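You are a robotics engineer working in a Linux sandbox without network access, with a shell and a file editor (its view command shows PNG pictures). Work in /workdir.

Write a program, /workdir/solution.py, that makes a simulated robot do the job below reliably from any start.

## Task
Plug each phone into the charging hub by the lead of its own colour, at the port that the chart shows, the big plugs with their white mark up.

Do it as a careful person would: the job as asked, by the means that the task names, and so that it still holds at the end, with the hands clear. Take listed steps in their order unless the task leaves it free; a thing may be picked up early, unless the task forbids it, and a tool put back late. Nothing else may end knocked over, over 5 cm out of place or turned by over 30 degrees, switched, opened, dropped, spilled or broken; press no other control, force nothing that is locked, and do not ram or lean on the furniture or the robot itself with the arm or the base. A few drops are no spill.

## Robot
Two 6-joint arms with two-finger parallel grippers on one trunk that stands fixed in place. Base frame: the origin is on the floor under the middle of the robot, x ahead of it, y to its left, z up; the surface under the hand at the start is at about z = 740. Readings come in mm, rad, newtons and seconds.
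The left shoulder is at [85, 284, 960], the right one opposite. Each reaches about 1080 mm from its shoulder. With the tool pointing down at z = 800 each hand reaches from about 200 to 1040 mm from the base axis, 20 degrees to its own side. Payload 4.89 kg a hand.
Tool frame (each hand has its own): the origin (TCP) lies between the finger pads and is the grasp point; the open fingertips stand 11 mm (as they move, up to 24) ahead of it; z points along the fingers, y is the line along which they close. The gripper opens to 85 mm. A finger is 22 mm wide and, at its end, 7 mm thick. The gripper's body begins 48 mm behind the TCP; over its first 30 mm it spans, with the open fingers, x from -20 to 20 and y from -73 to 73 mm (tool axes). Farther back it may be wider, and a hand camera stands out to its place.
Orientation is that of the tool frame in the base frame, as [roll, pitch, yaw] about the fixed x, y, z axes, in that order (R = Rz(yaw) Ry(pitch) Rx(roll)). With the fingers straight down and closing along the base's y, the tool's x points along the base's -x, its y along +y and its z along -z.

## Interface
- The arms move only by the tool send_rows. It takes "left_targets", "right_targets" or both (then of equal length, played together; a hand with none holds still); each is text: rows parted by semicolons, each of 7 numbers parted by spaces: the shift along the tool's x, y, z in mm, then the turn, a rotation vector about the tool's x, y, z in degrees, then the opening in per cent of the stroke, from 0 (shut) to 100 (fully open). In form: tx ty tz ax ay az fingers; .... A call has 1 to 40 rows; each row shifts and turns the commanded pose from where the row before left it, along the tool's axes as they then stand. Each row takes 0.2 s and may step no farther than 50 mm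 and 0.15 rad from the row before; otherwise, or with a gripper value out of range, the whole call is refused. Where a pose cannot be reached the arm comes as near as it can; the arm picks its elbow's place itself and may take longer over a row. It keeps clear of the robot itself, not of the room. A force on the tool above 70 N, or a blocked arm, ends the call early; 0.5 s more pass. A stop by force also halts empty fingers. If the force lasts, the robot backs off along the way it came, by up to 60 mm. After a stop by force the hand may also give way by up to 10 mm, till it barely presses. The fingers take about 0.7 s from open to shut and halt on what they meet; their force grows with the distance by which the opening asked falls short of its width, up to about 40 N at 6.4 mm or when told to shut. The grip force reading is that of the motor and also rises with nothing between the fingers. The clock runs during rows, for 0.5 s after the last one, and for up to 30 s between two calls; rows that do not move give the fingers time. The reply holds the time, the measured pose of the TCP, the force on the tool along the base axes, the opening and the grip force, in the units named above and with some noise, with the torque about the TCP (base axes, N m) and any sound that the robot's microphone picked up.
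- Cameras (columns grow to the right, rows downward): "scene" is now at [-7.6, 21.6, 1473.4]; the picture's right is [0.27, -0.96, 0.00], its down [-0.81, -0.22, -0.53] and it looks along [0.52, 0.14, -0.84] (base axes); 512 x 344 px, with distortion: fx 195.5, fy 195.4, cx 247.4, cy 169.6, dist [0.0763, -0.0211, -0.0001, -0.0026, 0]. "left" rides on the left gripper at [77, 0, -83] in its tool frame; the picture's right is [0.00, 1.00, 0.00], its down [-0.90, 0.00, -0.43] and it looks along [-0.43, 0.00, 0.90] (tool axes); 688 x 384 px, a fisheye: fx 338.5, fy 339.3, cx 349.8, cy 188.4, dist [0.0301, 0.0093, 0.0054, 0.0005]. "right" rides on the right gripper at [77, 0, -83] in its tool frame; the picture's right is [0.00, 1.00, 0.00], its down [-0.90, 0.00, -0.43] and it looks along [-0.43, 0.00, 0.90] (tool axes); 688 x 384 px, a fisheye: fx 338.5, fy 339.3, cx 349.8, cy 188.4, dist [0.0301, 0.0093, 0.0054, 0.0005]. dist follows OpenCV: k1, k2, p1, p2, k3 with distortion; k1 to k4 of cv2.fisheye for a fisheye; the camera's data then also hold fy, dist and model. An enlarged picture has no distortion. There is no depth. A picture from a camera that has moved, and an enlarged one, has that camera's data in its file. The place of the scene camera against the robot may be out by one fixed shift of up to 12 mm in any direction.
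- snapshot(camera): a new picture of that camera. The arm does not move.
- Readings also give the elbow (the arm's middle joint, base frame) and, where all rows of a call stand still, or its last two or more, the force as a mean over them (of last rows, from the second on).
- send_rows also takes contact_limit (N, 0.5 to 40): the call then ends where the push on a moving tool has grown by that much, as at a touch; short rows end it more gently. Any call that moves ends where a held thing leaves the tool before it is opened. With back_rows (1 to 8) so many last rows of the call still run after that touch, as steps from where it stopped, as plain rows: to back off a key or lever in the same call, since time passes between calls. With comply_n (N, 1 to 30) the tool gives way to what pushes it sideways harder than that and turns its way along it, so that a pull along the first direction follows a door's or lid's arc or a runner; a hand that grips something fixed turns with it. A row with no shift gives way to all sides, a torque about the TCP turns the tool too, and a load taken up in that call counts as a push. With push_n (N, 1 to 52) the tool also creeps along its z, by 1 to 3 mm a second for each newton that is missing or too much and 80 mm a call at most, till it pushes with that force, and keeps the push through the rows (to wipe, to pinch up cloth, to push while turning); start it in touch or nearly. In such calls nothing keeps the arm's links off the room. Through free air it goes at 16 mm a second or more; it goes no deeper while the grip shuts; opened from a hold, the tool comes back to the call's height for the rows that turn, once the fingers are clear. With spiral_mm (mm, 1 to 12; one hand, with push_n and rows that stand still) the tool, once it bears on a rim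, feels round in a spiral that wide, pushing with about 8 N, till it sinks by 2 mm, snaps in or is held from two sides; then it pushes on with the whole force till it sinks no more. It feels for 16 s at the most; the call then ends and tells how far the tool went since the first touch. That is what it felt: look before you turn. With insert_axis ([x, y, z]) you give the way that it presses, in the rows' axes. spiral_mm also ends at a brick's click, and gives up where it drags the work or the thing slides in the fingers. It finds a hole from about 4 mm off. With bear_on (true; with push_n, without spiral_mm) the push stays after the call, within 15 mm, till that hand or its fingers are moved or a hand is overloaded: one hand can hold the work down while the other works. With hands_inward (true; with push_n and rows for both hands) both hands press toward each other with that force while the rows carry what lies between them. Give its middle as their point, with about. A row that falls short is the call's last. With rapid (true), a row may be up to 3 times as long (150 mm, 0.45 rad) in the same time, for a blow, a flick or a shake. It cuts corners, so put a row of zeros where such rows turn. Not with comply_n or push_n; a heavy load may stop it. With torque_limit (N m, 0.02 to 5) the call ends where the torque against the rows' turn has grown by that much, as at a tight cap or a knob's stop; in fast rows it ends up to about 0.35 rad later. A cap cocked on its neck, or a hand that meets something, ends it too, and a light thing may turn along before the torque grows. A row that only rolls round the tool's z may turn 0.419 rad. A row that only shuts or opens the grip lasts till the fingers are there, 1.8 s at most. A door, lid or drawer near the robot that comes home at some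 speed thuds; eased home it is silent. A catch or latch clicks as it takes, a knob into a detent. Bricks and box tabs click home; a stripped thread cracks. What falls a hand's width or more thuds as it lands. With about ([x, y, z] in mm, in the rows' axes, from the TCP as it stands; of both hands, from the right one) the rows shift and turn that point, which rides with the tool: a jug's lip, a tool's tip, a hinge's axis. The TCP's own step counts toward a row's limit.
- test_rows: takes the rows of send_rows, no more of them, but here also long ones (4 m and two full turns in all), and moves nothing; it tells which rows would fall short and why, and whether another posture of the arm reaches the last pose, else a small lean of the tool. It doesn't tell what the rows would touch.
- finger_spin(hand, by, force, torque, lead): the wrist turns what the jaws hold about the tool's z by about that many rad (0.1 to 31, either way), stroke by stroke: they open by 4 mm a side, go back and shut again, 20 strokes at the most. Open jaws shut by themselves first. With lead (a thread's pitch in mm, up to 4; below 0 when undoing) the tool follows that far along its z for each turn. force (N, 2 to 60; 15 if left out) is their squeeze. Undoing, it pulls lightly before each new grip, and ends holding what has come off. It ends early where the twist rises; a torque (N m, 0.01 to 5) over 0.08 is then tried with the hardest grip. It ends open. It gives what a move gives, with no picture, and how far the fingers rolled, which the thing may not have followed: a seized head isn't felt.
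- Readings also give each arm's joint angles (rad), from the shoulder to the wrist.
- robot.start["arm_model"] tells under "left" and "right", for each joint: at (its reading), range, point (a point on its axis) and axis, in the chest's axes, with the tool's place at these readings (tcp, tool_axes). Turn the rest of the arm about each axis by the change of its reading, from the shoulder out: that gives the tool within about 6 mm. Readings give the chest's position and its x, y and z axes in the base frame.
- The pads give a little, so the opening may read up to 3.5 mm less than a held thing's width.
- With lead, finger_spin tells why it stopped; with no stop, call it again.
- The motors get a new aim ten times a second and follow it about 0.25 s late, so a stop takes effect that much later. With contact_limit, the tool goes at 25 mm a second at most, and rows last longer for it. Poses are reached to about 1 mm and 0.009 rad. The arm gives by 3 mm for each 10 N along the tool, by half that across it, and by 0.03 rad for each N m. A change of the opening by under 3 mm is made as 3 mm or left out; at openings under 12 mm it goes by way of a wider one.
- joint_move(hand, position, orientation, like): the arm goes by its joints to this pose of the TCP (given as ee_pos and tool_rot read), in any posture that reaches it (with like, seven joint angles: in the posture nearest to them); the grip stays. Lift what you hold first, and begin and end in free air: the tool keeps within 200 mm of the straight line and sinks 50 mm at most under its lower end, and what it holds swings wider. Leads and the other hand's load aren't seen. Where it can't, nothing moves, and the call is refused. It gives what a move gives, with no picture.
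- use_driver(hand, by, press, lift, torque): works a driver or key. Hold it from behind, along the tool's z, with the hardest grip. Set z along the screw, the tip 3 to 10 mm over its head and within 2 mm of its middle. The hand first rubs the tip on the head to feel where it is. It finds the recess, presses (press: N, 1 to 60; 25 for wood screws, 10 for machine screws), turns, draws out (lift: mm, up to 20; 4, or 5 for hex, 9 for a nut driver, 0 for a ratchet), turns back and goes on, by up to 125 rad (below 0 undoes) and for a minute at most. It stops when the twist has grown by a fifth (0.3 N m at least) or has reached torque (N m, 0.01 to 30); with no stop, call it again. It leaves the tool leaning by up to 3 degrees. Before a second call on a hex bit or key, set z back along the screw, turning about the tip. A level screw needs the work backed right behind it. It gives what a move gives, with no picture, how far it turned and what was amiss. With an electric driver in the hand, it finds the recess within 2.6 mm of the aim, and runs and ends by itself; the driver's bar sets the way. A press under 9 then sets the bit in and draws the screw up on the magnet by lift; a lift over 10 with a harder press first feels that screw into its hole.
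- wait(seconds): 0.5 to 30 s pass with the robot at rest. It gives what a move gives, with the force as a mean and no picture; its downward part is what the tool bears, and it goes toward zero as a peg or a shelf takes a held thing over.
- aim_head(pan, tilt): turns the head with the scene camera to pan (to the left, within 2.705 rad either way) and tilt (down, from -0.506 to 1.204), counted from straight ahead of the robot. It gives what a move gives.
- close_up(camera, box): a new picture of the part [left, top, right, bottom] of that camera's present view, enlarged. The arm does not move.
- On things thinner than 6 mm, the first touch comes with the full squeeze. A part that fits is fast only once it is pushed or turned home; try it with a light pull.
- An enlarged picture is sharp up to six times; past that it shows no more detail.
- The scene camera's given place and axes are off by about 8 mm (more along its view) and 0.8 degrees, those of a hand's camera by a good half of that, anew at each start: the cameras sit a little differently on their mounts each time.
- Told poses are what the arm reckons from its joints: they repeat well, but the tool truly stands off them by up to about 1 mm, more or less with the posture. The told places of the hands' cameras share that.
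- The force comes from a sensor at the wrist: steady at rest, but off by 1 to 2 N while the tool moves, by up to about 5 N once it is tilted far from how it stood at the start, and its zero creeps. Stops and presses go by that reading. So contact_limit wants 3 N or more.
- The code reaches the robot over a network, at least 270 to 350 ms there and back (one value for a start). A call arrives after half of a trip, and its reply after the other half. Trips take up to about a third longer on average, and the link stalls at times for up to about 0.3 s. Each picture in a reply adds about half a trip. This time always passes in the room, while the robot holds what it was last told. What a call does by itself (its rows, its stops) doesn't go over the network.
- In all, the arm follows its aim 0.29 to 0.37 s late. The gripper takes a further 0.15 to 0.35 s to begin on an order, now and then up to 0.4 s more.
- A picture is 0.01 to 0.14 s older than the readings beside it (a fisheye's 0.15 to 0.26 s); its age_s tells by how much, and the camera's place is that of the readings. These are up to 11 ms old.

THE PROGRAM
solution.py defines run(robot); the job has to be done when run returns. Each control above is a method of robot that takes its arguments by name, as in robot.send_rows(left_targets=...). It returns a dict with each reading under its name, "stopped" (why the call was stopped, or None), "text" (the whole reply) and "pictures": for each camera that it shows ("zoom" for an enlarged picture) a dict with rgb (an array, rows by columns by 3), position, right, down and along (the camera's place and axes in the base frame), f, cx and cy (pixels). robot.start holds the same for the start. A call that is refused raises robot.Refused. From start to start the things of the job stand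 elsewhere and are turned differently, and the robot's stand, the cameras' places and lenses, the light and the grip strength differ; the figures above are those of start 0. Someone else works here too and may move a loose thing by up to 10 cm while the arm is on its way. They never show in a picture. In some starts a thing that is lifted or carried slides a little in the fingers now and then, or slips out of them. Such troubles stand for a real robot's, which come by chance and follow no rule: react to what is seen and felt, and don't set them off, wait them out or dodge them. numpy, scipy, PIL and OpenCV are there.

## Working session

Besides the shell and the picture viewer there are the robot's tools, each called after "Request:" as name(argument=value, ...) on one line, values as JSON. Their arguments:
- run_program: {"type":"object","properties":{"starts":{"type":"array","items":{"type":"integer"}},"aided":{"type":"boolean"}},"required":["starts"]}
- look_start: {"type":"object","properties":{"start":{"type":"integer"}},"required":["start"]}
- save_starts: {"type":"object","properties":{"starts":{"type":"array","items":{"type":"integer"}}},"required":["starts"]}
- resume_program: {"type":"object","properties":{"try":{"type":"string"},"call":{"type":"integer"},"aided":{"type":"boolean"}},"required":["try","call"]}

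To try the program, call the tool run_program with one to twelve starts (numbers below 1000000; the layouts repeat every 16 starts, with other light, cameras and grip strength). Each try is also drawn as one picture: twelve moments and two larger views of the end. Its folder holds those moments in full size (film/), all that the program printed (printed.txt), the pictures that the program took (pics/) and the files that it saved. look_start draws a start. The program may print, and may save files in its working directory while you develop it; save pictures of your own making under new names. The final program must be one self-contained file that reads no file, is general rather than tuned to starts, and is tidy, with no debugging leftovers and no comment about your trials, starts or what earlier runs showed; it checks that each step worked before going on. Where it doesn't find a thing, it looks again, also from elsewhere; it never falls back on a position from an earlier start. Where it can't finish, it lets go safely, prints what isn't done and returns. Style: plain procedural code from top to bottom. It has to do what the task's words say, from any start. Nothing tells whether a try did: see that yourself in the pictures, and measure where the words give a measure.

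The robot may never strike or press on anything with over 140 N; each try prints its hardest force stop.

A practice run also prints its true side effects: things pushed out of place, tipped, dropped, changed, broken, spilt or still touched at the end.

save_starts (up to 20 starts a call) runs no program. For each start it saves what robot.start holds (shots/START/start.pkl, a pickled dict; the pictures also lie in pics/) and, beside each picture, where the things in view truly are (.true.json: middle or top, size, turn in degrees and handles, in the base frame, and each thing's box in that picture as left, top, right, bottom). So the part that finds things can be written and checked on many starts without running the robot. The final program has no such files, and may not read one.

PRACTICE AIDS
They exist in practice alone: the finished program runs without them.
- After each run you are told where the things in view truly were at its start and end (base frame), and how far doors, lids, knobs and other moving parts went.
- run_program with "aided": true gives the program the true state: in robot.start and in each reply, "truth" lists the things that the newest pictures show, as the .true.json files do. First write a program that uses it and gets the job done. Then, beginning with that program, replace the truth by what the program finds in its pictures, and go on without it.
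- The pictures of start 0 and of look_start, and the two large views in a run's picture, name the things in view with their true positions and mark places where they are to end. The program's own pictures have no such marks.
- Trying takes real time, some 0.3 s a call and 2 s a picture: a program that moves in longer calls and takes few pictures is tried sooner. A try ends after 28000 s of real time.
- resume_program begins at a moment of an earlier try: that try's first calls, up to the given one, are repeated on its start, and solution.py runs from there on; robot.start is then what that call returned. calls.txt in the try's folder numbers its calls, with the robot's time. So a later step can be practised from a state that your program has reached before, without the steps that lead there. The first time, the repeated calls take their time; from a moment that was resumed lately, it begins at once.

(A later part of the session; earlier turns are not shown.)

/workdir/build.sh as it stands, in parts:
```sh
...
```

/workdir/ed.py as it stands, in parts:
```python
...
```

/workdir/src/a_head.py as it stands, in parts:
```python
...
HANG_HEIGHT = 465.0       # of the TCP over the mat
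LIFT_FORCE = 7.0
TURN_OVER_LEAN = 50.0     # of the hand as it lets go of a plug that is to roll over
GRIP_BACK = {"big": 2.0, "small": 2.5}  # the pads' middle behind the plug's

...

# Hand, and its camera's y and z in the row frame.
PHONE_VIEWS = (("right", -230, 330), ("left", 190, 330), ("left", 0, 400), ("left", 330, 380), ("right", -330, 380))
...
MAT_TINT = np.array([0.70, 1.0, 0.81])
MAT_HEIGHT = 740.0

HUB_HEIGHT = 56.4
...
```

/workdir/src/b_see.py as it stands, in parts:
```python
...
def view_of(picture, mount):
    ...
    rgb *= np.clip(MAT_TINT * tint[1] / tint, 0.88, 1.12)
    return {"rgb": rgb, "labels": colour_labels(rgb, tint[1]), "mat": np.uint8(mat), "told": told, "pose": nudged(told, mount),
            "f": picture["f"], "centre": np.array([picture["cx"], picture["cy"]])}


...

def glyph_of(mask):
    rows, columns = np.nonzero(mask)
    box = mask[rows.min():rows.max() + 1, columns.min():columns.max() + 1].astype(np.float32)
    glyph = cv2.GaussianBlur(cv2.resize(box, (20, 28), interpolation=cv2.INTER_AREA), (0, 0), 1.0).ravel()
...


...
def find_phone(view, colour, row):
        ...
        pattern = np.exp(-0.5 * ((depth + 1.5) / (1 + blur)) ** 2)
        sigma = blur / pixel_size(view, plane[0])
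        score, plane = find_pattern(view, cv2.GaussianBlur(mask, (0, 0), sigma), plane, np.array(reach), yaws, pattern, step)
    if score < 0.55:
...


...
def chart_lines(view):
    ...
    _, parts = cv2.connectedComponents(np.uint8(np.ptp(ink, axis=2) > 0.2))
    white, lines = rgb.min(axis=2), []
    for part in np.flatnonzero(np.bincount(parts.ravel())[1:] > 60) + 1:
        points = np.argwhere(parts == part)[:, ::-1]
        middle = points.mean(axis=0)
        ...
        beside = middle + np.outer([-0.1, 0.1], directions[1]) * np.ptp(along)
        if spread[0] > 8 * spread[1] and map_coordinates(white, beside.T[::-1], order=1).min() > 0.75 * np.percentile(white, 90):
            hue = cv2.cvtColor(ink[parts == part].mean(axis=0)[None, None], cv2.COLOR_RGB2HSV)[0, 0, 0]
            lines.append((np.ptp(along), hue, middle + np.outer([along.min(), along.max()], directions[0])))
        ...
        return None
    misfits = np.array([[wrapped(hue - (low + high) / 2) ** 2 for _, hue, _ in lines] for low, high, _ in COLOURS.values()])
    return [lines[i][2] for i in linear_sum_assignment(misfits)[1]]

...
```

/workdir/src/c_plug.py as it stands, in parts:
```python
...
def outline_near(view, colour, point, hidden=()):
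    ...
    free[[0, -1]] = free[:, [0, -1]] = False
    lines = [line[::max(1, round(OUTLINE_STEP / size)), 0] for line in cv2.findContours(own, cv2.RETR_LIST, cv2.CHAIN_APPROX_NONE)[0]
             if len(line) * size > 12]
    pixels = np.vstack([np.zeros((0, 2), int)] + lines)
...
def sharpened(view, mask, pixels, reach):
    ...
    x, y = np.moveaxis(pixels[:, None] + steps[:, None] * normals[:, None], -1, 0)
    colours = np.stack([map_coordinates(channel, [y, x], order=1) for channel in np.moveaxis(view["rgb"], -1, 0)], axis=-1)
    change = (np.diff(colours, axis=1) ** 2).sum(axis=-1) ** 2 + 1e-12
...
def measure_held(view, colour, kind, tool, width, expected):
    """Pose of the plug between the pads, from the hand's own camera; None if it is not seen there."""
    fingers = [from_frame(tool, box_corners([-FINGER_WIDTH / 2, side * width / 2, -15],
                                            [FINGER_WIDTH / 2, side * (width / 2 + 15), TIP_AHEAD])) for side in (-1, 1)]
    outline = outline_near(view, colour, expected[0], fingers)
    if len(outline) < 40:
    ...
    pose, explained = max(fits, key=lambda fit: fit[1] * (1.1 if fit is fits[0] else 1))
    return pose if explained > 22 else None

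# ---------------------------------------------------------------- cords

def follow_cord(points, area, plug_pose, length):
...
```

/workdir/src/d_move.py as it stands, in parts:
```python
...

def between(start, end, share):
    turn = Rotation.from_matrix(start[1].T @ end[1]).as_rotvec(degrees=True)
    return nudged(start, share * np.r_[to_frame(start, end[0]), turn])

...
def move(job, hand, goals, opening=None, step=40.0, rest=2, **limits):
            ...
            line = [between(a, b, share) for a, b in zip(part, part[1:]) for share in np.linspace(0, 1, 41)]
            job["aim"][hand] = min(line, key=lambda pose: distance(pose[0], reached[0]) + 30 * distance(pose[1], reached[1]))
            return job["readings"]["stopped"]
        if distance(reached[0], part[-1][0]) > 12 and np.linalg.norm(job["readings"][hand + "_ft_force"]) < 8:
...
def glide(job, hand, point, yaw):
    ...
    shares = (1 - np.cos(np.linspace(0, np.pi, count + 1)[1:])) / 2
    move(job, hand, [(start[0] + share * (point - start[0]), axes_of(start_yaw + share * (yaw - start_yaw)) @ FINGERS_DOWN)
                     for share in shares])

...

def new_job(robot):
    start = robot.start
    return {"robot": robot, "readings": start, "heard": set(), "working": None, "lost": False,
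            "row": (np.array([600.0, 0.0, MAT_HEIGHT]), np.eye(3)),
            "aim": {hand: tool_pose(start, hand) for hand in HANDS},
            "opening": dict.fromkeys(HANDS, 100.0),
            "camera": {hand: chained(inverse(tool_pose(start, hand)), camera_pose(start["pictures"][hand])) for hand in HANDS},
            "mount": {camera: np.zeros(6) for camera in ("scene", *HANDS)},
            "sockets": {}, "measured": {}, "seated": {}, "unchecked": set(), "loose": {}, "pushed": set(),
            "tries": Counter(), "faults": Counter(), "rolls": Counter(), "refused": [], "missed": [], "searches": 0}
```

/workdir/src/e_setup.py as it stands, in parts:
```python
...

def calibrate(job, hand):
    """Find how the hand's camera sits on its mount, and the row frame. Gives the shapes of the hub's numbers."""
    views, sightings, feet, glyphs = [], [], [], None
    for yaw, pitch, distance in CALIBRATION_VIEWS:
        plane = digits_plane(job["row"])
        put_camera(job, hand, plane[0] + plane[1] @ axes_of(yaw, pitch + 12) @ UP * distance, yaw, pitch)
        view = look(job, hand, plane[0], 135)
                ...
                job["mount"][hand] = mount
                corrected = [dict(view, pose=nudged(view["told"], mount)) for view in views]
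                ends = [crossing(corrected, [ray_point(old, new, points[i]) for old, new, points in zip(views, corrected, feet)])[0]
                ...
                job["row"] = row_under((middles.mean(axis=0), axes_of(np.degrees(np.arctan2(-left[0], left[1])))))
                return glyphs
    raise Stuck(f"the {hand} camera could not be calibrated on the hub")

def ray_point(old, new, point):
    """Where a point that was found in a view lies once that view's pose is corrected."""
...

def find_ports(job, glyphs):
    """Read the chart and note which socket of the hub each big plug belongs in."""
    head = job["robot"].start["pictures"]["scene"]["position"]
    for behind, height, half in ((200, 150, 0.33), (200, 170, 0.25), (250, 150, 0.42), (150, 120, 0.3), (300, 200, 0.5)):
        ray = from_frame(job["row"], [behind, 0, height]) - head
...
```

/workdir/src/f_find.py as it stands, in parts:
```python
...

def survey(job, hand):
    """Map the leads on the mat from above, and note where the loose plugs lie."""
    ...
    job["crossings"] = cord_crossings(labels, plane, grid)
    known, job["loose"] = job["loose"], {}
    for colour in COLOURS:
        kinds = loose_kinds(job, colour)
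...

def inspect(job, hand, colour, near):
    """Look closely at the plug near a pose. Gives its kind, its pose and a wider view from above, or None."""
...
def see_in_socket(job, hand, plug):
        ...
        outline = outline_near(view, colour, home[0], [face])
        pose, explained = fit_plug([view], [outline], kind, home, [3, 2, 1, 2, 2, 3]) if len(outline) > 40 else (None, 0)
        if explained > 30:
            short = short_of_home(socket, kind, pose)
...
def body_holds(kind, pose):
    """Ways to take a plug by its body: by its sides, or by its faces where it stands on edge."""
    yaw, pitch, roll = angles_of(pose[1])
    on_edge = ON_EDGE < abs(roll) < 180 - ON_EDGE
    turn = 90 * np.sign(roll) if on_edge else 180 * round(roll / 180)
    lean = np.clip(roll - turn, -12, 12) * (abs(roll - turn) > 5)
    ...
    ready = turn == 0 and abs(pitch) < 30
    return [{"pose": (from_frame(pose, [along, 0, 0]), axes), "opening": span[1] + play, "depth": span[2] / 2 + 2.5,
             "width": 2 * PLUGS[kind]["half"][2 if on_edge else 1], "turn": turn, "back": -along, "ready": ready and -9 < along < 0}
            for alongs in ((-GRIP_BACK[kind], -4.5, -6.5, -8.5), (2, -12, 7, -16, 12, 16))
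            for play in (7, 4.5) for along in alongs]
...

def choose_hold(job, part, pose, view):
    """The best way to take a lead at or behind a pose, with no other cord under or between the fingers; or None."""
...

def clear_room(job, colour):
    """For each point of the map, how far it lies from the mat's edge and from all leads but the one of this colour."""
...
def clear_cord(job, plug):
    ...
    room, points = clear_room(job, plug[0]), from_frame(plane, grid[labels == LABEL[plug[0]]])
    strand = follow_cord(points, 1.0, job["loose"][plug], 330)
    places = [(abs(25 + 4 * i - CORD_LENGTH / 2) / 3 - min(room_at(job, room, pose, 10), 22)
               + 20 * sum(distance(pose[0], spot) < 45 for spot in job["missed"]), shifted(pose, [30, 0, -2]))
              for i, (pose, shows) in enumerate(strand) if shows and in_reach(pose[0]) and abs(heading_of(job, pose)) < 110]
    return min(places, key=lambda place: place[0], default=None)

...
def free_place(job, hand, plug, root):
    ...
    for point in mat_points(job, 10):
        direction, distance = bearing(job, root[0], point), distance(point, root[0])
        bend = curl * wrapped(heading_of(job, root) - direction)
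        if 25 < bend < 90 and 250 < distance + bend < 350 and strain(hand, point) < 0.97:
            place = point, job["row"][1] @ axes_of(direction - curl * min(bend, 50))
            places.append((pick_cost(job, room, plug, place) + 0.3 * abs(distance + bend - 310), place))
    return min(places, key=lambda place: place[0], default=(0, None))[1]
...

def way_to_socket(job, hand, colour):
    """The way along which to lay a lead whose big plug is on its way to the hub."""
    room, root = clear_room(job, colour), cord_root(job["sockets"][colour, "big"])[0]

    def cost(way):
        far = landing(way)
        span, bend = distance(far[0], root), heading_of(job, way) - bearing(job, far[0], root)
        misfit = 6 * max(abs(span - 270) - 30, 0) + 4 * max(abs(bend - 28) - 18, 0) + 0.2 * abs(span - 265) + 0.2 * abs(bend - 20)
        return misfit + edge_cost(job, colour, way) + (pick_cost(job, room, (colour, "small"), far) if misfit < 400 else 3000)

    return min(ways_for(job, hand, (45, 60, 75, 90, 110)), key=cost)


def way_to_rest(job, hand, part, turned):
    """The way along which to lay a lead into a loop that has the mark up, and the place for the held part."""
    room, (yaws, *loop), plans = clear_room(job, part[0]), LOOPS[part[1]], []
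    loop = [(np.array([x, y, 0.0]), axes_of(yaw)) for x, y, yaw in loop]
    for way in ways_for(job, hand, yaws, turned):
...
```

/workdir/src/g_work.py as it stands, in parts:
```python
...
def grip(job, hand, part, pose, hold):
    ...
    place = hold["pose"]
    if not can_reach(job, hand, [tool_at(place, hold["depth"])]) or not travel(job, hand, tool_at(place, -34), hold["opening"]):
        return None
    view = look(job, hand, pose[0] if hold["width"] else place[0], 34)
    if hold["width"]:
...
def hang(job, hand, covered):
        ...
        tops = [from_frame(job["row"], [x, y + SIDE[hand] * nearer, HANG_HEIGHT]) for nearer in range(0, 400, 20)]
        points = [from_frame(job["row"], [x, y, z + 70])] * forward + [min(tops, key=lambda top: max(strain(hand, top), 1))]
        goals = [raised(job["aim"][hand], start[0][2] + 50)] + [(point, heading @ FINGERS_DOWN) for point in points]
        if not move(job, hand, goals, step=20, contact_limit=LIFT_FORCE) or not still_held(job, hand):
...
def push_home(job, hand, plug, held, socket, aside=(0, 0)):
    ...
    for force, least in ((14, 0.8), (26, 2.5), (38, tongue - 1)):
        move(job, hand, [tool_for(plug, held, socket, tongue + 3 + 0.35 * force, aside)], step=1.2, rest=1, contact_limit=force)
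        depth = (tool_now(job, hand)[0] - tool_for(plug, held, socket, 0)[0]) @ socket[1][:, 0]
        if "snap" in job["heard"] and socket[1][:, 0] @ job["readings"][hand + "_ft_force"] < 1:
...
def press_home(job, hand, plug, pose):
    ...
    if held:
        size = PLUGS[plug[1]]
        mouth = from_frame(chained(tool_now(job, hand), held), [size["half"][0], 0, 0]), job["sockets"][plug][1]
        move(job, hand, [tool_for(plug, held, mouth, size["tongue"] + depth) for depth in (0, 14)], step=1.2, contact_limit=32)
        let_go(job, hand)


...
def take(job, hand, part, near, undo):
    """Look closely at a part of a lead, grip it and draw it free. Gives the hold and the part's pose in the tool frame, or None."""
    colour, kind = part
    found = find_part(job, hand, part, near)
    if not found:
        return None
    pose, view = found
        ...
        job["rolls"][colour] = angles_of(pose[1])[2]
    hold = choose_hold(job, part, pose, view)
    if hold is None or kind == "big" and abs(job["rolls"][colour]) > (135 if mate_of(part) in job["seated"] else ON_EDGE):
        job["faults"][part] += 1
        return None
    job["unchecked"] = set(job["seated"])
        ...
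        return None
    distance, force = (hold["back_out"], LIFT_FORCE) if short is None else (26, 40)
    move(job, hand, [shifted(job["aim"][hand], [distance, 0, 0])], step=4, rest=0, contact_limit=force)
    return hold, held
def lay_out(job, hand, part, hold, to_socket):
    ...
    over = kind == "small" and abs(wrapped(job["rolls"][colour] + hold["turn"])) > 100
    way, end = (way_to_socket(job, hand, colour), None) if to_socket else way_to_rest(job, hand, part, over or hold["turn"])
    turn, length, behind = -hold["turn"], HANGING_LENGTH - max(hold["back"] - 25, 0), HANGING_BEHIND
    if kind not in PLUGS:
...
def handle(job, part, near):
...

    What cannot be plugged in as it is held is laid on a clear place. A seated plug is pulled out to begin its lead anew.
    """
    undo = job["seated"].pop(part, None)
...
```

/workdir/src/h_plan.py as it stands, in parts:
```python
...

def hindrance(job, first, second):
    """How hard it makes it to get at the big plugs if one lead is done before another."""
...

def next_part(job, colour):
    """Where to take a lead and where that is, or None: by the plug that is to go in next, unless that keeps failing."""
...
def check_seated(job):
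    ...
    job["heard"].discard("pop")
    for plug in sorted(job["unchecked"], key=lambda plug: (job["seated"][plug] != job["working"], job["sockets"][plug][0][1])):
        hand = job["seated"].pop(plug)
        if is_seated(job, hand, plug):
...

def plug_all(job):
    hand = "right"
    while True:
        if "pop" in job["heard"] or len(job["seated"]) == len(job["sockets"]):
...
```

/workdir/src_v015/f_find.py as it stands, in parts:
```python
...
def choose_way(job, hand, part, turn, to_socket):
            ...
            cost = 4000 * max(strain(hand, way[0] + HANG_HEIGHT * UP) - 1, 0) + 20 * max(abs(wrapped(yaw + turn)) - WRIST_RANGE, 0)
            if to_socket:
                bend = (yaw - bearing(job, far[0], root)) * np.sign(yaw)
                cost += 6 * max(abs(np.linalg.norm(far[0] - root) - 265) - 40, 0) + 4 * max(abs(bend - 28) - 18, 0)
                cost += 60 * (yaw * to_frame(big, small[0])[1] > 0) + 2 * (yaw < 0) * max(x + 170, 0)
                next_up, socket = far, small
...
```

```bash
cd /workdir && python3 - <<'E'
from ed import *
# ---- b_see
sub(B, '''    return {"rgb": rgb, "labels": colour_labels(rgb, tint[1]), "mat": np.uint8(mat), "told": told, "pose": nudged(told, mount),
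            "f": picture["f"], "centre": np.array([picture["cx"], picture["cy"]])}''',
'''    return {"rgb": rgb, "labels": colour_labels(rgb, tint[1]), "mat": np.uint8(mat), "told": told,
            "pose": nudged(told, mount), "f": picture["f"], "centre": np.array([picture["cx"], picture["cy"]])}''')
sub(B, '''        sigma = blur / pixel_size(view, plane[0])
        score, plane = find_pattern(view, cv2.GaussianBlur(mask, (0, 0), sigma), plane, np.array(reach), yaws, pattern, step)''',
'''        smooth = cv2.GaussianBlur(mask, (0, 0), blur / pixel_size(view, plane[0]))
        score, plane = find_pattern(view, smooth, plane, np.array(reach), yaws, pattern, step)''')
sub(B, '''        if spread[0] > 8 * spread[1] and map_coordinates(white, beside.T[::-1], order=1).min() > 0.75 * np.percentile(white, 90):
''', '''        if spread[0] > 8 * spread[1] and map_coordinates(white, beside.T[::-1], order=1).min() > 0.75 * paper:
''')
sub(B, '''    white, lines = rgb.min(axis=2), []
''', '''    white, lines = rgb.min(axis=2), []
    paper = np.percentile(white, 90)
''')
sub(B, '''    misfits = np.array([[wrapped(hue - (low + high) / 2) ** 2 for _, hue, _ in lines] for low, high, _ in COLOURS.values()])
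''', '''    misfits = [[wrapped(hue - (low + high) / 2) ** 2 for _, hue, _ in lines] for low, high, _ in COLOURS.values()]
''')
sub(B, '''def glyph_of(mask):
''', '''def glyph_of(mask):
    """The shape of a printed sign as a unit vector, whatever its size."""
''')
# ---- c_plug
sub(C, '''    lines = [line[::max(1, round(OUTLINE_STEP / size)), 0] for line in cv2.findContours(own, cv2.RETR_LIST, cv2.CHAIN_APPROX_NONE)[0]
             if len(line) * size > 12]''', '''    contours, _ = cv2.findContours(own, cv2.RETR_LIST, cv2.CHAIN_APPROX_NONE)
    lines = [line[::max(1, round(OUTLINE_STEP / size)), 0] for line in contours if len(line) * size > 12]''')
sub(C, '''    colours = np.stack([map_coordinates(channel, [y, x], order=1) for channel in np.moveaxis(view["rgb"], -1, 0)], axis=-1)''',
'''    colours = np.stack([map_coordinates(view["rgb"][..., i], [y, x], order=1) for i in range(3)], axis=-1)''')
sub(C, '''    fingers = [from_frame(tool, box_corners([-FINGER_WIDTH / 2, side * width / 2, -15],
                                            [FINGER_WIDTH / 2, side * (width / 2 + 15), TIP_AHEAD])) for side in (-1, 1)]
    outline = outline_near(view, colour, expected[0], fingers)''', '''    finger = box_corners([-FINGER_WIDTH / 2, width / 2, -15], [FINGER_WIDTH / 2, width / 2 + 15, TIP_AHEAD])
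    outline = outline_near(view, colour, expected[0], [from_frame(tool, finger * [1, side, 1]) for side in (-1, 1)])''')
sub(C, '''    return pose if explained > 22 else None

# ---''', '''    return pose if explained > 22 else None


# ---''')
# ---- d_move
sub(D, '''            job["aim"][hand] = min(line, key=lambda pose: distance(pose[0], reached[0]) + 30 * distance(pose[1], reached[1]))
''', '''            gaps = [distance(point, reached[0]) + 30 * distance(axes, reached[1]) for point, axes in line]
            job["aim"][hand] = line[np.argmin(gaps)]
''')
sub(D, '''    move(job, hand, [(start[0] + share * (point - start[0]), axes_of(start_yaw + share * (yaw - start_yaw)) @ FINGERS_DOWN)
                     for share in shares])''', '''    points, yaws = start[0] + np.outer(shares, point - start[0]), start_yaw + shares * (yaw - start_yaw)
    move(job, hand, list(zip(points, [axes_of(angle) @ FINGERS_DOWN for angle in yaws])))''')
cut(D, 'def new_job(robot):', None, '''def new_job(robot):
    """All that is known about the job. A plug is named by (colour, kind)."""
    start = robot.start
    tools = {hand: tool_pose(start, hand) for hand in HANDS}
    return {
        "robot": robot,
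        "readings": start,                       # the last reply
        "heard": set(),
        "working": None,                         # the hand that is not parked
        "aim": tools,                            # where each hand was told to be
        "opening": dict.fromkeys(HANDS, 100.0),
        "width": None,                           # of the held plug, as it was gripped
        "lost": False,                           # whether it has left the fingers since
        "camera": {hand: chained(inverse(tools[hand]), camera_pose(start["pictures"][hand])) for hand in HANDS},
        "mount": {camera: np.zeros(6) for camera in ("scene", *HANDS)},
        "row": (SEARCH_MIDDLE, np.eye(3)),
        "sockets": {},                           # by plug
        "measured": {},                          # exact sockets, by hand and plug
        "map": None,                             # plane, grid, colour labels and bare mat
        "crossings": [],
        "loose": {},                             # poses, by plug
        "rolls": Counter(),                      # of the big plugs, by colour
        "pushed": set(),                         # plugs that have been pushed at their sockets
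        "seated": {},                            # the hand that did it, by plug
        "unchecked": set(),                      # seated plugs that may have been pulled at since
        "tries": Counter(),                      # by colour
        "faults": Counter(),                     # by part, and by hand and part
        "refused": [],                           # points where a grip failed
        "missed": [],                            # points where a search failed
        "searches": 0,
    }
''')
sub(A, '''MAT_HEIGHT = 740.0
''', '''SEARCH_MIDDLE = np.array([600.0, 0.0, 740.0])  # on the table, ahead of the robot
''')
sub(D, '''def between(start, end, share):
''', '''def between(start, end, share):
    """The pose at a share of the way from one pose to another."""
''')
# ---- e_setup
sub(E, '''    for yaw, pitch, distance in CALIBRATION_VIEWS:''', '''    for yaw, pitch, away in CALIBRATION_VIEWS:''')
sub(E, '''@ UP * distance, yaw, pitch)''', '''@ UP * away, yaw, pitch)''')
cut(E, '''                corrected = [dict(view''', '''                return glyphs''', '''                job["row"] = row_under((middles.mean(axis=0), digits_heading(views, feet, mount)))
''')
cut(E, 'def ray_point(old, new, point):', 'def find_ports', '')
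sub(E, '''def calibrate(job, hand):''', '''def digits_heading(views, feet, mount):
    """Axes square to the line on which the hub's numbers stand, from where each uncorrected view had their feet."""
    corrected = [dict(view, pose=nudged(view["told"], mount)) for view in views]
    feet = np.array([from_frame(new["pose"], to_frame(old["pose"], points))
                     for old, new, points in zip(views, corrected, feet)])
    left = crossing(corrected, feet[:, 0])[0] - crossing(corrected, feet[:, -1])[0]
    return axes_of(np.degrees(np.arctan2(-left[0], left[1])))


def calibrate(job, hand):''')
sub(E, '''in ((200, 150, 0.33), (200, 170, 0.25), (250, 150, 0.42), (150, 120, 0.3), (300, 200, 0.5)):''', '''in CHART_VIEWS:''')
sub(A, '''# Hand, and its camera's y and z in the row frame.''', '''# Where the head looks (x and z in the row frame), and half the width of its view in focal lengths.
CHART_VIEWS = ((200, 150, 0.33), (200, 170, 0.25), (250, 150, 0.42), (150, 120, 0.3), (300, 200, 0.5))

# Hand, and its camera's y and z in the row frame.''')
# ---- f_find
cut(F, '''    known, job["loose"] = job["loose"], {}
''', '''def inspect(''', '''    job["loose"] = {plug: pose for colour in COLOURS for plug, pose in plugs_on_map(job, colour, white).items()}
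    for plug in job["pushed"] - {*job["seated"], *job["loose"]}:
        job["loose"][plug] = seated_pose(job["sockets"][plug], plug[1])


''')
sub(F, '''def survey(job, hand):''', '''def count_near(point, points, reach):
    return sum(distance(point, other) < reach for other in points)


def plugs_on_map(job, colour, white):
    """Poses of the loose plugs of a colour. They are told apart by the white mark and by where they were last seen."""
    plane, grid, labels, _ = job["map"]
    plugs = [(colour, kind) for kind in loose_kinds(job, colour)]
    spots = spot_plugs(labels, colour, plane, grid, len(plugs) + 2) if plugs else []
    spots.sort(key=lambda spot: 0.2 * count_near(spot[1][0], job["missed"], 15) - spot[0])
    poses = [pose for _, pose in spots[:len(plugs)]]
    likeness = np.zeros((len(poses), len(plugs)))
    for (i, pose), (j, plug) in product(enumerate(poses), enumerate(plugs)):
        x, y, _ = np.moveaxis(abs(to_frame(pose, from_frame(plane, grid))), -1, 0)
        marked = white[(x < 7) & (y < 6)].sum() > 15
        stayed = plug in job["loose"] and distance(job["loose"][plug][0][:2], pose[0][:2]) < 15
        likeness[i, j] = 2 * (marked == (plug[1] == "big")) + 3 * stayed
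    return {plugs[j]: poses[i] for i, j in zip(*linear_sum_assignment(-likeness))}


def survey(job, hand):''')
sub(F, '''        pose, explained = fit_plug([view], [outline], kind, home, [3, 2, 1, 2, 2, 3]) if len(outline) > 40 else (None, 0)
''', '''        if len(outline) <= 40:
            continue
        pose, explained = fit_plug([view], [outline], kind, home, [3, 2, 1, 2, 2, 3])
''')
sub(F, '''    return [{"pose": (from_frame(pose, [along, 0, 0]), axes), "opening": span[1] + play, "depth": span[2] / 2 + 2.5,
             "width": 2 * PLUGS[kind]["half"][2 if on_edge else 1], "turn": turn, "back": -along, "ready": ready and -9 < along < 0}
''', '''    width = 2 * PLUGS[kind]["half"][2 if on_edge else 1]
    return [{"pose": (from_frame(pose, [along, 0, 0]), axes), "opening": span[1] + play, "depth": span[2] / 2 + 2.5,
             "width": width, "turn": turn, "back": -along, "ready": ready and -9 < along < 0}
''')
sub(F, '''    """Ways to take a plug by its body: by its sides, or by its faces where it stands on edge."""''',
'''    """Ways to take a plug by its body: by its sides, or by its faces where it stands on edge.

    A hold has the plug turned in the fingers by its turn, and is ready if the plug can be pushed in so.
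    """''')
cut(F, 'def choose_hold(', 'def clear_room(', '''def cords_around(view, part, pose):
    """The stretch of a lead's own cord behind a pose, and points a quarter of a mm2 apart on all other cords there."""
    colour, kind = part
    itself = np.zeros_like(view["labels"])
    for piece in plug_pieces(kind)[:2] if kind in PLUGS else ():
        cv2.fillConvexPoly(itself, cv2.convexHull(np.int32(project(view, from_frame(pose, piece)))), 1)
    size = 2 * int(1.5 / pixel_size(view, pose[0])) + 1
    itself = cv2.dilate(itself, np.ones((size, size))) & (view["labels"] == LABEL[colour])
    grid = grid_of(100, 100, 0.5) - [55, 0, 0]
    labels, _ = flattened(view, np.where(itself, 0, view["labels"]).astype(np.uint8), level(pose), grid)
    points, own = from_frame(level(pose), grid[labels > 0]), labels[labels > 0] == LABEL[colour]
    strand = follow_cord(points[own], 0.25, pose, 130)
    line = [from_frame(level(pose), [-21, 0, 0])] + [place[0] for place, _ in strand]
    return strand, points[~(own & (cdist(points, line).min(axis=1) < 5))]


def choose_hold(job, part, pose, view):
    """The best way to take a lead at or behind a pose, with no other cord under or between the fingers; or None.

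    Where a cord lies over the plug ahead of the fingers, the hold tells how far to back out from under it.
    """
    kind = part[1]
    strand, others = cords_around(view, part, pose)
    ahead, aside, _ = to_frame(level(pose), others).T
    holds = (body_holds(kind, pose) if kind in PLUGS else []) + cord_holds(job, strand)
    for hold in holds:
        x, y, _ = to_frame(level(hold["pose"]), others).T
        covered = (abs(x) < FINGER_WIDTH / 2 + 1) & (abs(y) < hold["opening"] / 2 + FINGER_THICKNESS + 0.5)
        hold["clutter"] = (max(covered.sum() / 4 - 6, 0) + 0.05 * max(hold["back"] - 60, 0)
                           + 12 * count_near(hold["pose"][0], job["refused"], 5)
                           + 1000 * (hits_row(job, hold["pose"], hold["opening"]) or not in_reach(hold["pose"][0])))
        over = (x > 0) & (ahead < 26) & (abs(aside) < 11)
        hold["back_out"] = min(34 - ahead[over].min(), 50) if kind in PLUGS and over.sum() > 20 else 0.0
    best = min(holds, key=lambda hold: hold["clutter"], default=None)
    return best if best and best["clutter"] < MOST_CLUTTER else None


''')
sub(F, "points a quarter of a mm2 apart on all other cords there", "points half a mm apart on all other cords there")
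cut(F, '''    strand = follow_cord(points, 1.0, job["loose"][plug], 330)
''', '''    return min(places, key=lambda place: place[0], default=None)''', '''    places = []
    for i, (pose, shows) in enumerate(follow_cord(points, 1.0, job["loose"][plug], 330)):
        if shows and in_reach(pose[0]) and abs(heading_of(job, pose)) < 110:
            cost = abs(25 + 4 * i - CORD_LENGTH / 2) / 3 - min(room_at(job, room, pose, 10), 22)
            places.append((cost + 20 * count_near(pose[0], job["missed"], 45), shifted(pose, [30, 0, -2])))
''')
sub(F, "direction, distance = bearing(job, root[0], point), distance(point, root[0])", "direction, span = bearing(job, root[0], point), distance(point, root[0])")
sub(F, "250 < distance + bend < 350", "250 < span + bend < 350")
sub(F, "abs(distance + bend - 310)", "abs(span + bend - 310)")
cut(F, 'def way_to_socket(', 'def way_to_rest(', '''def way_to_socket(job, hand, colour):
    """The way along which to lay a lead whose big plug is on its way to the hub.

    The small plug is to land on a clear place, from where the cord reaches the hub in one easy bend.
    """
    room, root, plans = clear_room(job, colour), cord_root(job["sockets"][colour, "big"])[0], []
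    for way in ways_for(job, hand, (45, 60, 75, 90, 110)):
        far = landing(way)
        span, bend = distance(far[0], root), heading_of(job, way) - bearing(job, far[0], root)
        misfit = 6 * max(abs(span - 270) - 30, 0) + 4 * max(abs(bend - 28) - 18, 0)
        misfit += 0.2 * abs(span - 265) + 0.2 * abs(bend - 20)
        picking = pick_cost(job, room, (colour, "small"), far) if misfit < 400 else 3000
        plans.append((misfit + picking + edge_cost(job, colour, way), way))
    return min(plans, key=lambda plan: plan[0])[1]


''')
# ---- g_work
sub(G, '''    if not can_reach(job, hand, [tool_at(place, hold["depth"])]) or not travel(job, hand, tool_at(place, -34), hold["opening"]):
        return None
''', '''    if not (can_reach(job, hand, [tool_at(place, hold["depth"])])
            and travel(job, hand, tool_at(place, -34), hold["opening"])):
        return None
''')
sub(G, '''        points = [from_frame(job["row"], [x, y, z + 70])] * forward + [min(tops, key=lambda top: max(strain(hand, top), 1))]
''', '''        top = min(tops, key=lambda point: max(strain(hand, point), 1))
        points = [from_frame(job["row"], [x, y, z + 70]), top] if forward else [top]
''')
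sub(G, '''        move(job, hand, [tool_for(plug, held, socket, tongue + 3 + 0.35 * force, aside)], step=1.2, rest=1, contact_limit=force)
''', '''        beyond = tool_for(plug, held, socket, tongue + 3 + 0.35 * force, aside)
        move(job, hand, [beyond], step=1.2, rest=1, contact_limit=force)
''')
sub(G, '''        size = PLUGS[plug[1]]
        mouth = from_frame(chained(tool_now(job, hand), held), [size["half"][0], 0, 0]), job["sockets"][plug][1]
        move(job, hand, [tool_for(plug, held, mouth, size["tongue"] + depth) for depth in (0, 14)], step=1.2, contact_limit=32)
''', '''        size = PLUGS[plug[1]]
        mouth = from_frame(chained(tool_now(job, hand), held), [size["half"][0], 0, 0]), job["sockets"][plug][1]
        goals = [tool_for(plug, held, mouth, size["tongue"] + depth) for depth in (0, 14)]
        move(job, hand, goals, step=1.2, contact_limit=32)
''')
sub(G, '''    """Look closely at a part of a lead, grip it and draw it free. Gives the hold and the part's pose in the tool frame, or None."""''',
'''    """Look closely at a part of a lead, grip it and draw it free.

    Gives the hold and the part's pose in the tool frame, or None. A big plug that lies on its edge or on its
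    mark is left, so that its lead is turned over from the other end.
    """''')
sub(G, '''    hold = choose_hold(job, part, pose, view)
    if hold is None or kind == "big" and abs(job["rolls"][colour]) > (135 if mate_of(part) in job["seated"] else ON_EDGE):
''', '''    hold = choose_hold(job, part, pose, view)
    most_roll = 135 if mate_of(part) in job["seated"] else ON_EDGE
    if hold is None or kind == "big" and abs(job["rolls"][colour]) > most_roll:
''')
sub(G, '''    distance, force = (hold["back_out"], LIFT_FORCE) if short is None else (26, 40)
    move(job, hand, [shifted(job["aim"][hand], [distance, 0, 0])], step=4, rest=0, contact_limit=force)''', '''    back, force = (hold["back_out"], LIFT_FORCE) if short is None else (26, UNPLUG_FORCE)
    move(job, hand, [shifted(job["aim"][hand], [back, 0, 0])], step=4, rest=0, contact_limit=force)''')
sub(A, 'LIFT_FORCE = 7.0\n', 'LIFT_FORCE = 7.0\nUNPLUG_FORCE = 40.0\n')
sub(G, '''    way, end = (way_to_socket(job, hand, colour), None) if to_socket else way_to_rest(job, hand, part, over or hold["turn"])
''', '''    if to_socket:
        way, end = way_to_socket(job, hand, colour), None
    else:
        way, end = way_to_rest(job, hand, part, over or hold["turn"])
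''')
sub(G, '''    What cannot be plugged in as it is held is laid on a clear place. A seated plug is pulled out to begin its lead anew.
''', '''    What cannot be plugged in as it is held is laid on a clear place. A seated plug is pulled out, to begin its
    lead anew.
''')
# ---- h_plan
cut(H, 'def hindrance(', 'def next_part(', '''def crowding(job, colour, cord, reach):
    """Near 1 where a cord passes within a reach of the loose big plug of a colour, else near 0."""
    if (colour, "big") not in job["loose"]:
        return 0.0
    gaps = np.linalg.norm((cord - job["loose"][colour, "big"][0])[:, :2], axis=1)
    return 1 / (1 + (gaps.min(initial=1000) / reach) ** 6)


def hindrance(job, first, second):
    """How hard it makes it to get at the big plugs if one lead is done before another."""
    plane, grid, labels, _ = job["map"]
    lying = from_frame(plane, grid[labels == LABEL[second]])
    return crowding(job, first, lying, 21) + crowding(job, second, finished_cord(job, first), 32)


def burden(job, first, second):
    """How likely the lead that is lifted first takes the second along. A short end that lies on it slips off easily."""
    ends = [job["loose"][second, kind][0] for kind in PLUGS if (second, kind) in job["loose"]]
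    overhangs = [min([150] + [distance(point, end) for end in ends])
                 for upper, lower, point in job["crossings"] if (upper, lower) == (second, first)]
    woven = first in lying_on(job, second)
    return (1 + woven) * len(overhangs) * sum(0.15 + overhang / 300 for overhang in overhangs)


def next_lead(job):
    """The colour to work on, or None. A lead that is begun is finished first, unless it has long given trouble."""
    labels = job["map"][2]
    colours = [colour for colour in COLOURS if (colour, "small") in job["sockets"] and loose_kinds(job, colour)
               and job["tries"][colour] < MOST_TRIES and (labels == LABEL[colour]).sum() > 100]
    costs = {pair: hindrance(job, *pair) + burden(job, *pair) for pair in permutations(colours, 2)}
    urgency = {colour: 10 * (len(loose_kinds(job, colour)) == 1) - 15 * (job["tries"][colour] // 8)
               for colour in colours}
    order = min(permutations(colours), key=lambda order: sum(costs[pair] for pair in combinations(order, 2))
                + sum(place * urgency[colour] for place, colour in enumerate(order)))
    return order[0] if order else None


''')
sub(H, '''    for plug in sorted(job["unchecked"], key=lambda plug: (job["seated"][plug] != job["working"], job["sockets"][plug][0][1])):
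''', '''    plugs = sorted(job["unchecked"], key=lambda plug: job["sockets"][plug][0][1])
    for plug in sorted(plugs, key=lambda plug: job["seated"][plug] != job["working"]):
''')
sub(H, '''def plug_all(job):
''', '''def plug_all(job):
    """Map the leads and take the next step, till all plugs are seen to be in or no lead is left to try."""
''')
E
./build.sh final; awk 'length>120 {print FILENAME":"FNR": "$0}' src/[a-h]*.py; grep -n "\bdistance\b" src/[a-h]*.py | grep -v "distance(" ; python3 t_order.py | sort | cut -c1-70 | head -8; which pyflakes pylint flake8 ruff
```

```text
1595 solution.py
src/a_head.py:21:from scipy.spatial.distance import cdist
src/a_head.py:62:# Yaw and pitch of the tool, and the camera's distance from the hub's numbers.
L 0 034_start144  ['poryb h0.1 b3.0', 'pryob h1.3 b1.3'] o/r:1.3 r/o:3
L 0 034_start160  ['poryb h0.1 b3.0', 'pryob h1.2 b1.3'] o/r:1.3 r/o:3
L 1 034_start100  ['orypb h0.0 b0.0', 'orypb h0.0 b0.0']   |  y<r:0.9 
L 1 034_start200  ['orypb h0.0 b0.0', 'orypb h0.0 b0.0']   |  y<r:1.0 
L 2 033_start98/  ['obryp h0.5 b1.2', 'obryp h0.5 b1.2'] p/y:1.2 y/p:0
L 2 034_start146  ['obryp h0.5 b1.2', 'obryp h0.5 b1.2'] p/y:1.2 y/p:0
L 3 022_start35/  ['yopbr h1.3 b0.0', 'yopbr h1.3 b0.0'] y/p:0.6  |  r
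L 4 022_start68/  ['orypb h0.7 b0.0', 'orypb h0.7 b0.0'] o/p:0.5  |  owhich: no pyflakes in (/usr/local/sbin:/usr/local/bin:/usr/sbin:/usr/bin:/sbin:/bin)
which: no pylint in (/usr/local/sbin:/usr/local/bin:/usr/sbin:/usr/bin:/sbin:/bin)
which: no flake8 in (/usr/local/sbin:/usr/local/bin:/usr/sbin:/usr/bin:/sbin:/bin)
which: no ruff in (/usr/local/sbin:/usr/local/bin:/usr/sbin:/usr/bin:/sbin:/bin)
```

```bash
cd /workdir && ls && wc -l src/*.py && cat build.sh && cat an.sh
```

```text
__pycache__
an.sh
base.py
base2.py
build.sh
c0.npy
cal.pkl
cal0.py
cases.txt
col.py
col2.py
col3.py
dev.txt
e1.py
ed.py
log.sh
m1.py
m2.py
m3.py
mont.py
mont2.py
pics
pics.py
runs
shots
solution.py
src
src_v009
src_v013
src_v015
src_v016
src_v019
src_v033
src_v037
start0
steps.py
t1.py
t10.py
t11.py
t12.py
t13.py
t14.py
t15.py
t16.py
t17.py
t18.py
t2.py
t3.py
t4.py
t5.py
t6.py
t7.py
t8.py
t9.py
t_order.py
t_push.py
tile.py
v
x1.py
x2.py
x3.py
x4.py
x5.py
x6.py
x7.py
x8.py
x9.py
  164 src/a_head.py
  218 src/b_see.py
  203 src/c_plug.py
  182 src/d_move.py
  111 src/e_setup.py
  299 src/f_find.py
  298 src/g_work.py
  120 src/h_plan.py
  105 src/z_dev.py
 1700 total
#!/bin/bash
cd /workdir
if [ "$1" = final ]; then cat src/[a-y]_*.py > solution.py; else cat src/[a-z]_*.py > solution.py; fi
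python3 -m py_compile solution.py && (python3 -m pyflakes solution.py 2>/dev/null | grep -v redefinition; wc -l solution.py)
#!/bin/bash
python3 steps.py $(ls runs | grep "^$1" | tr '\n' ',' | sed 's/,$//') | grep -v "h(b2 rdy) \(far\[[-0-9 ]*\] \)\?pushT IN$" | sed 's/STOP(hand): the held thing left the tool; the)/SLIP/' | cut -c1-200
```

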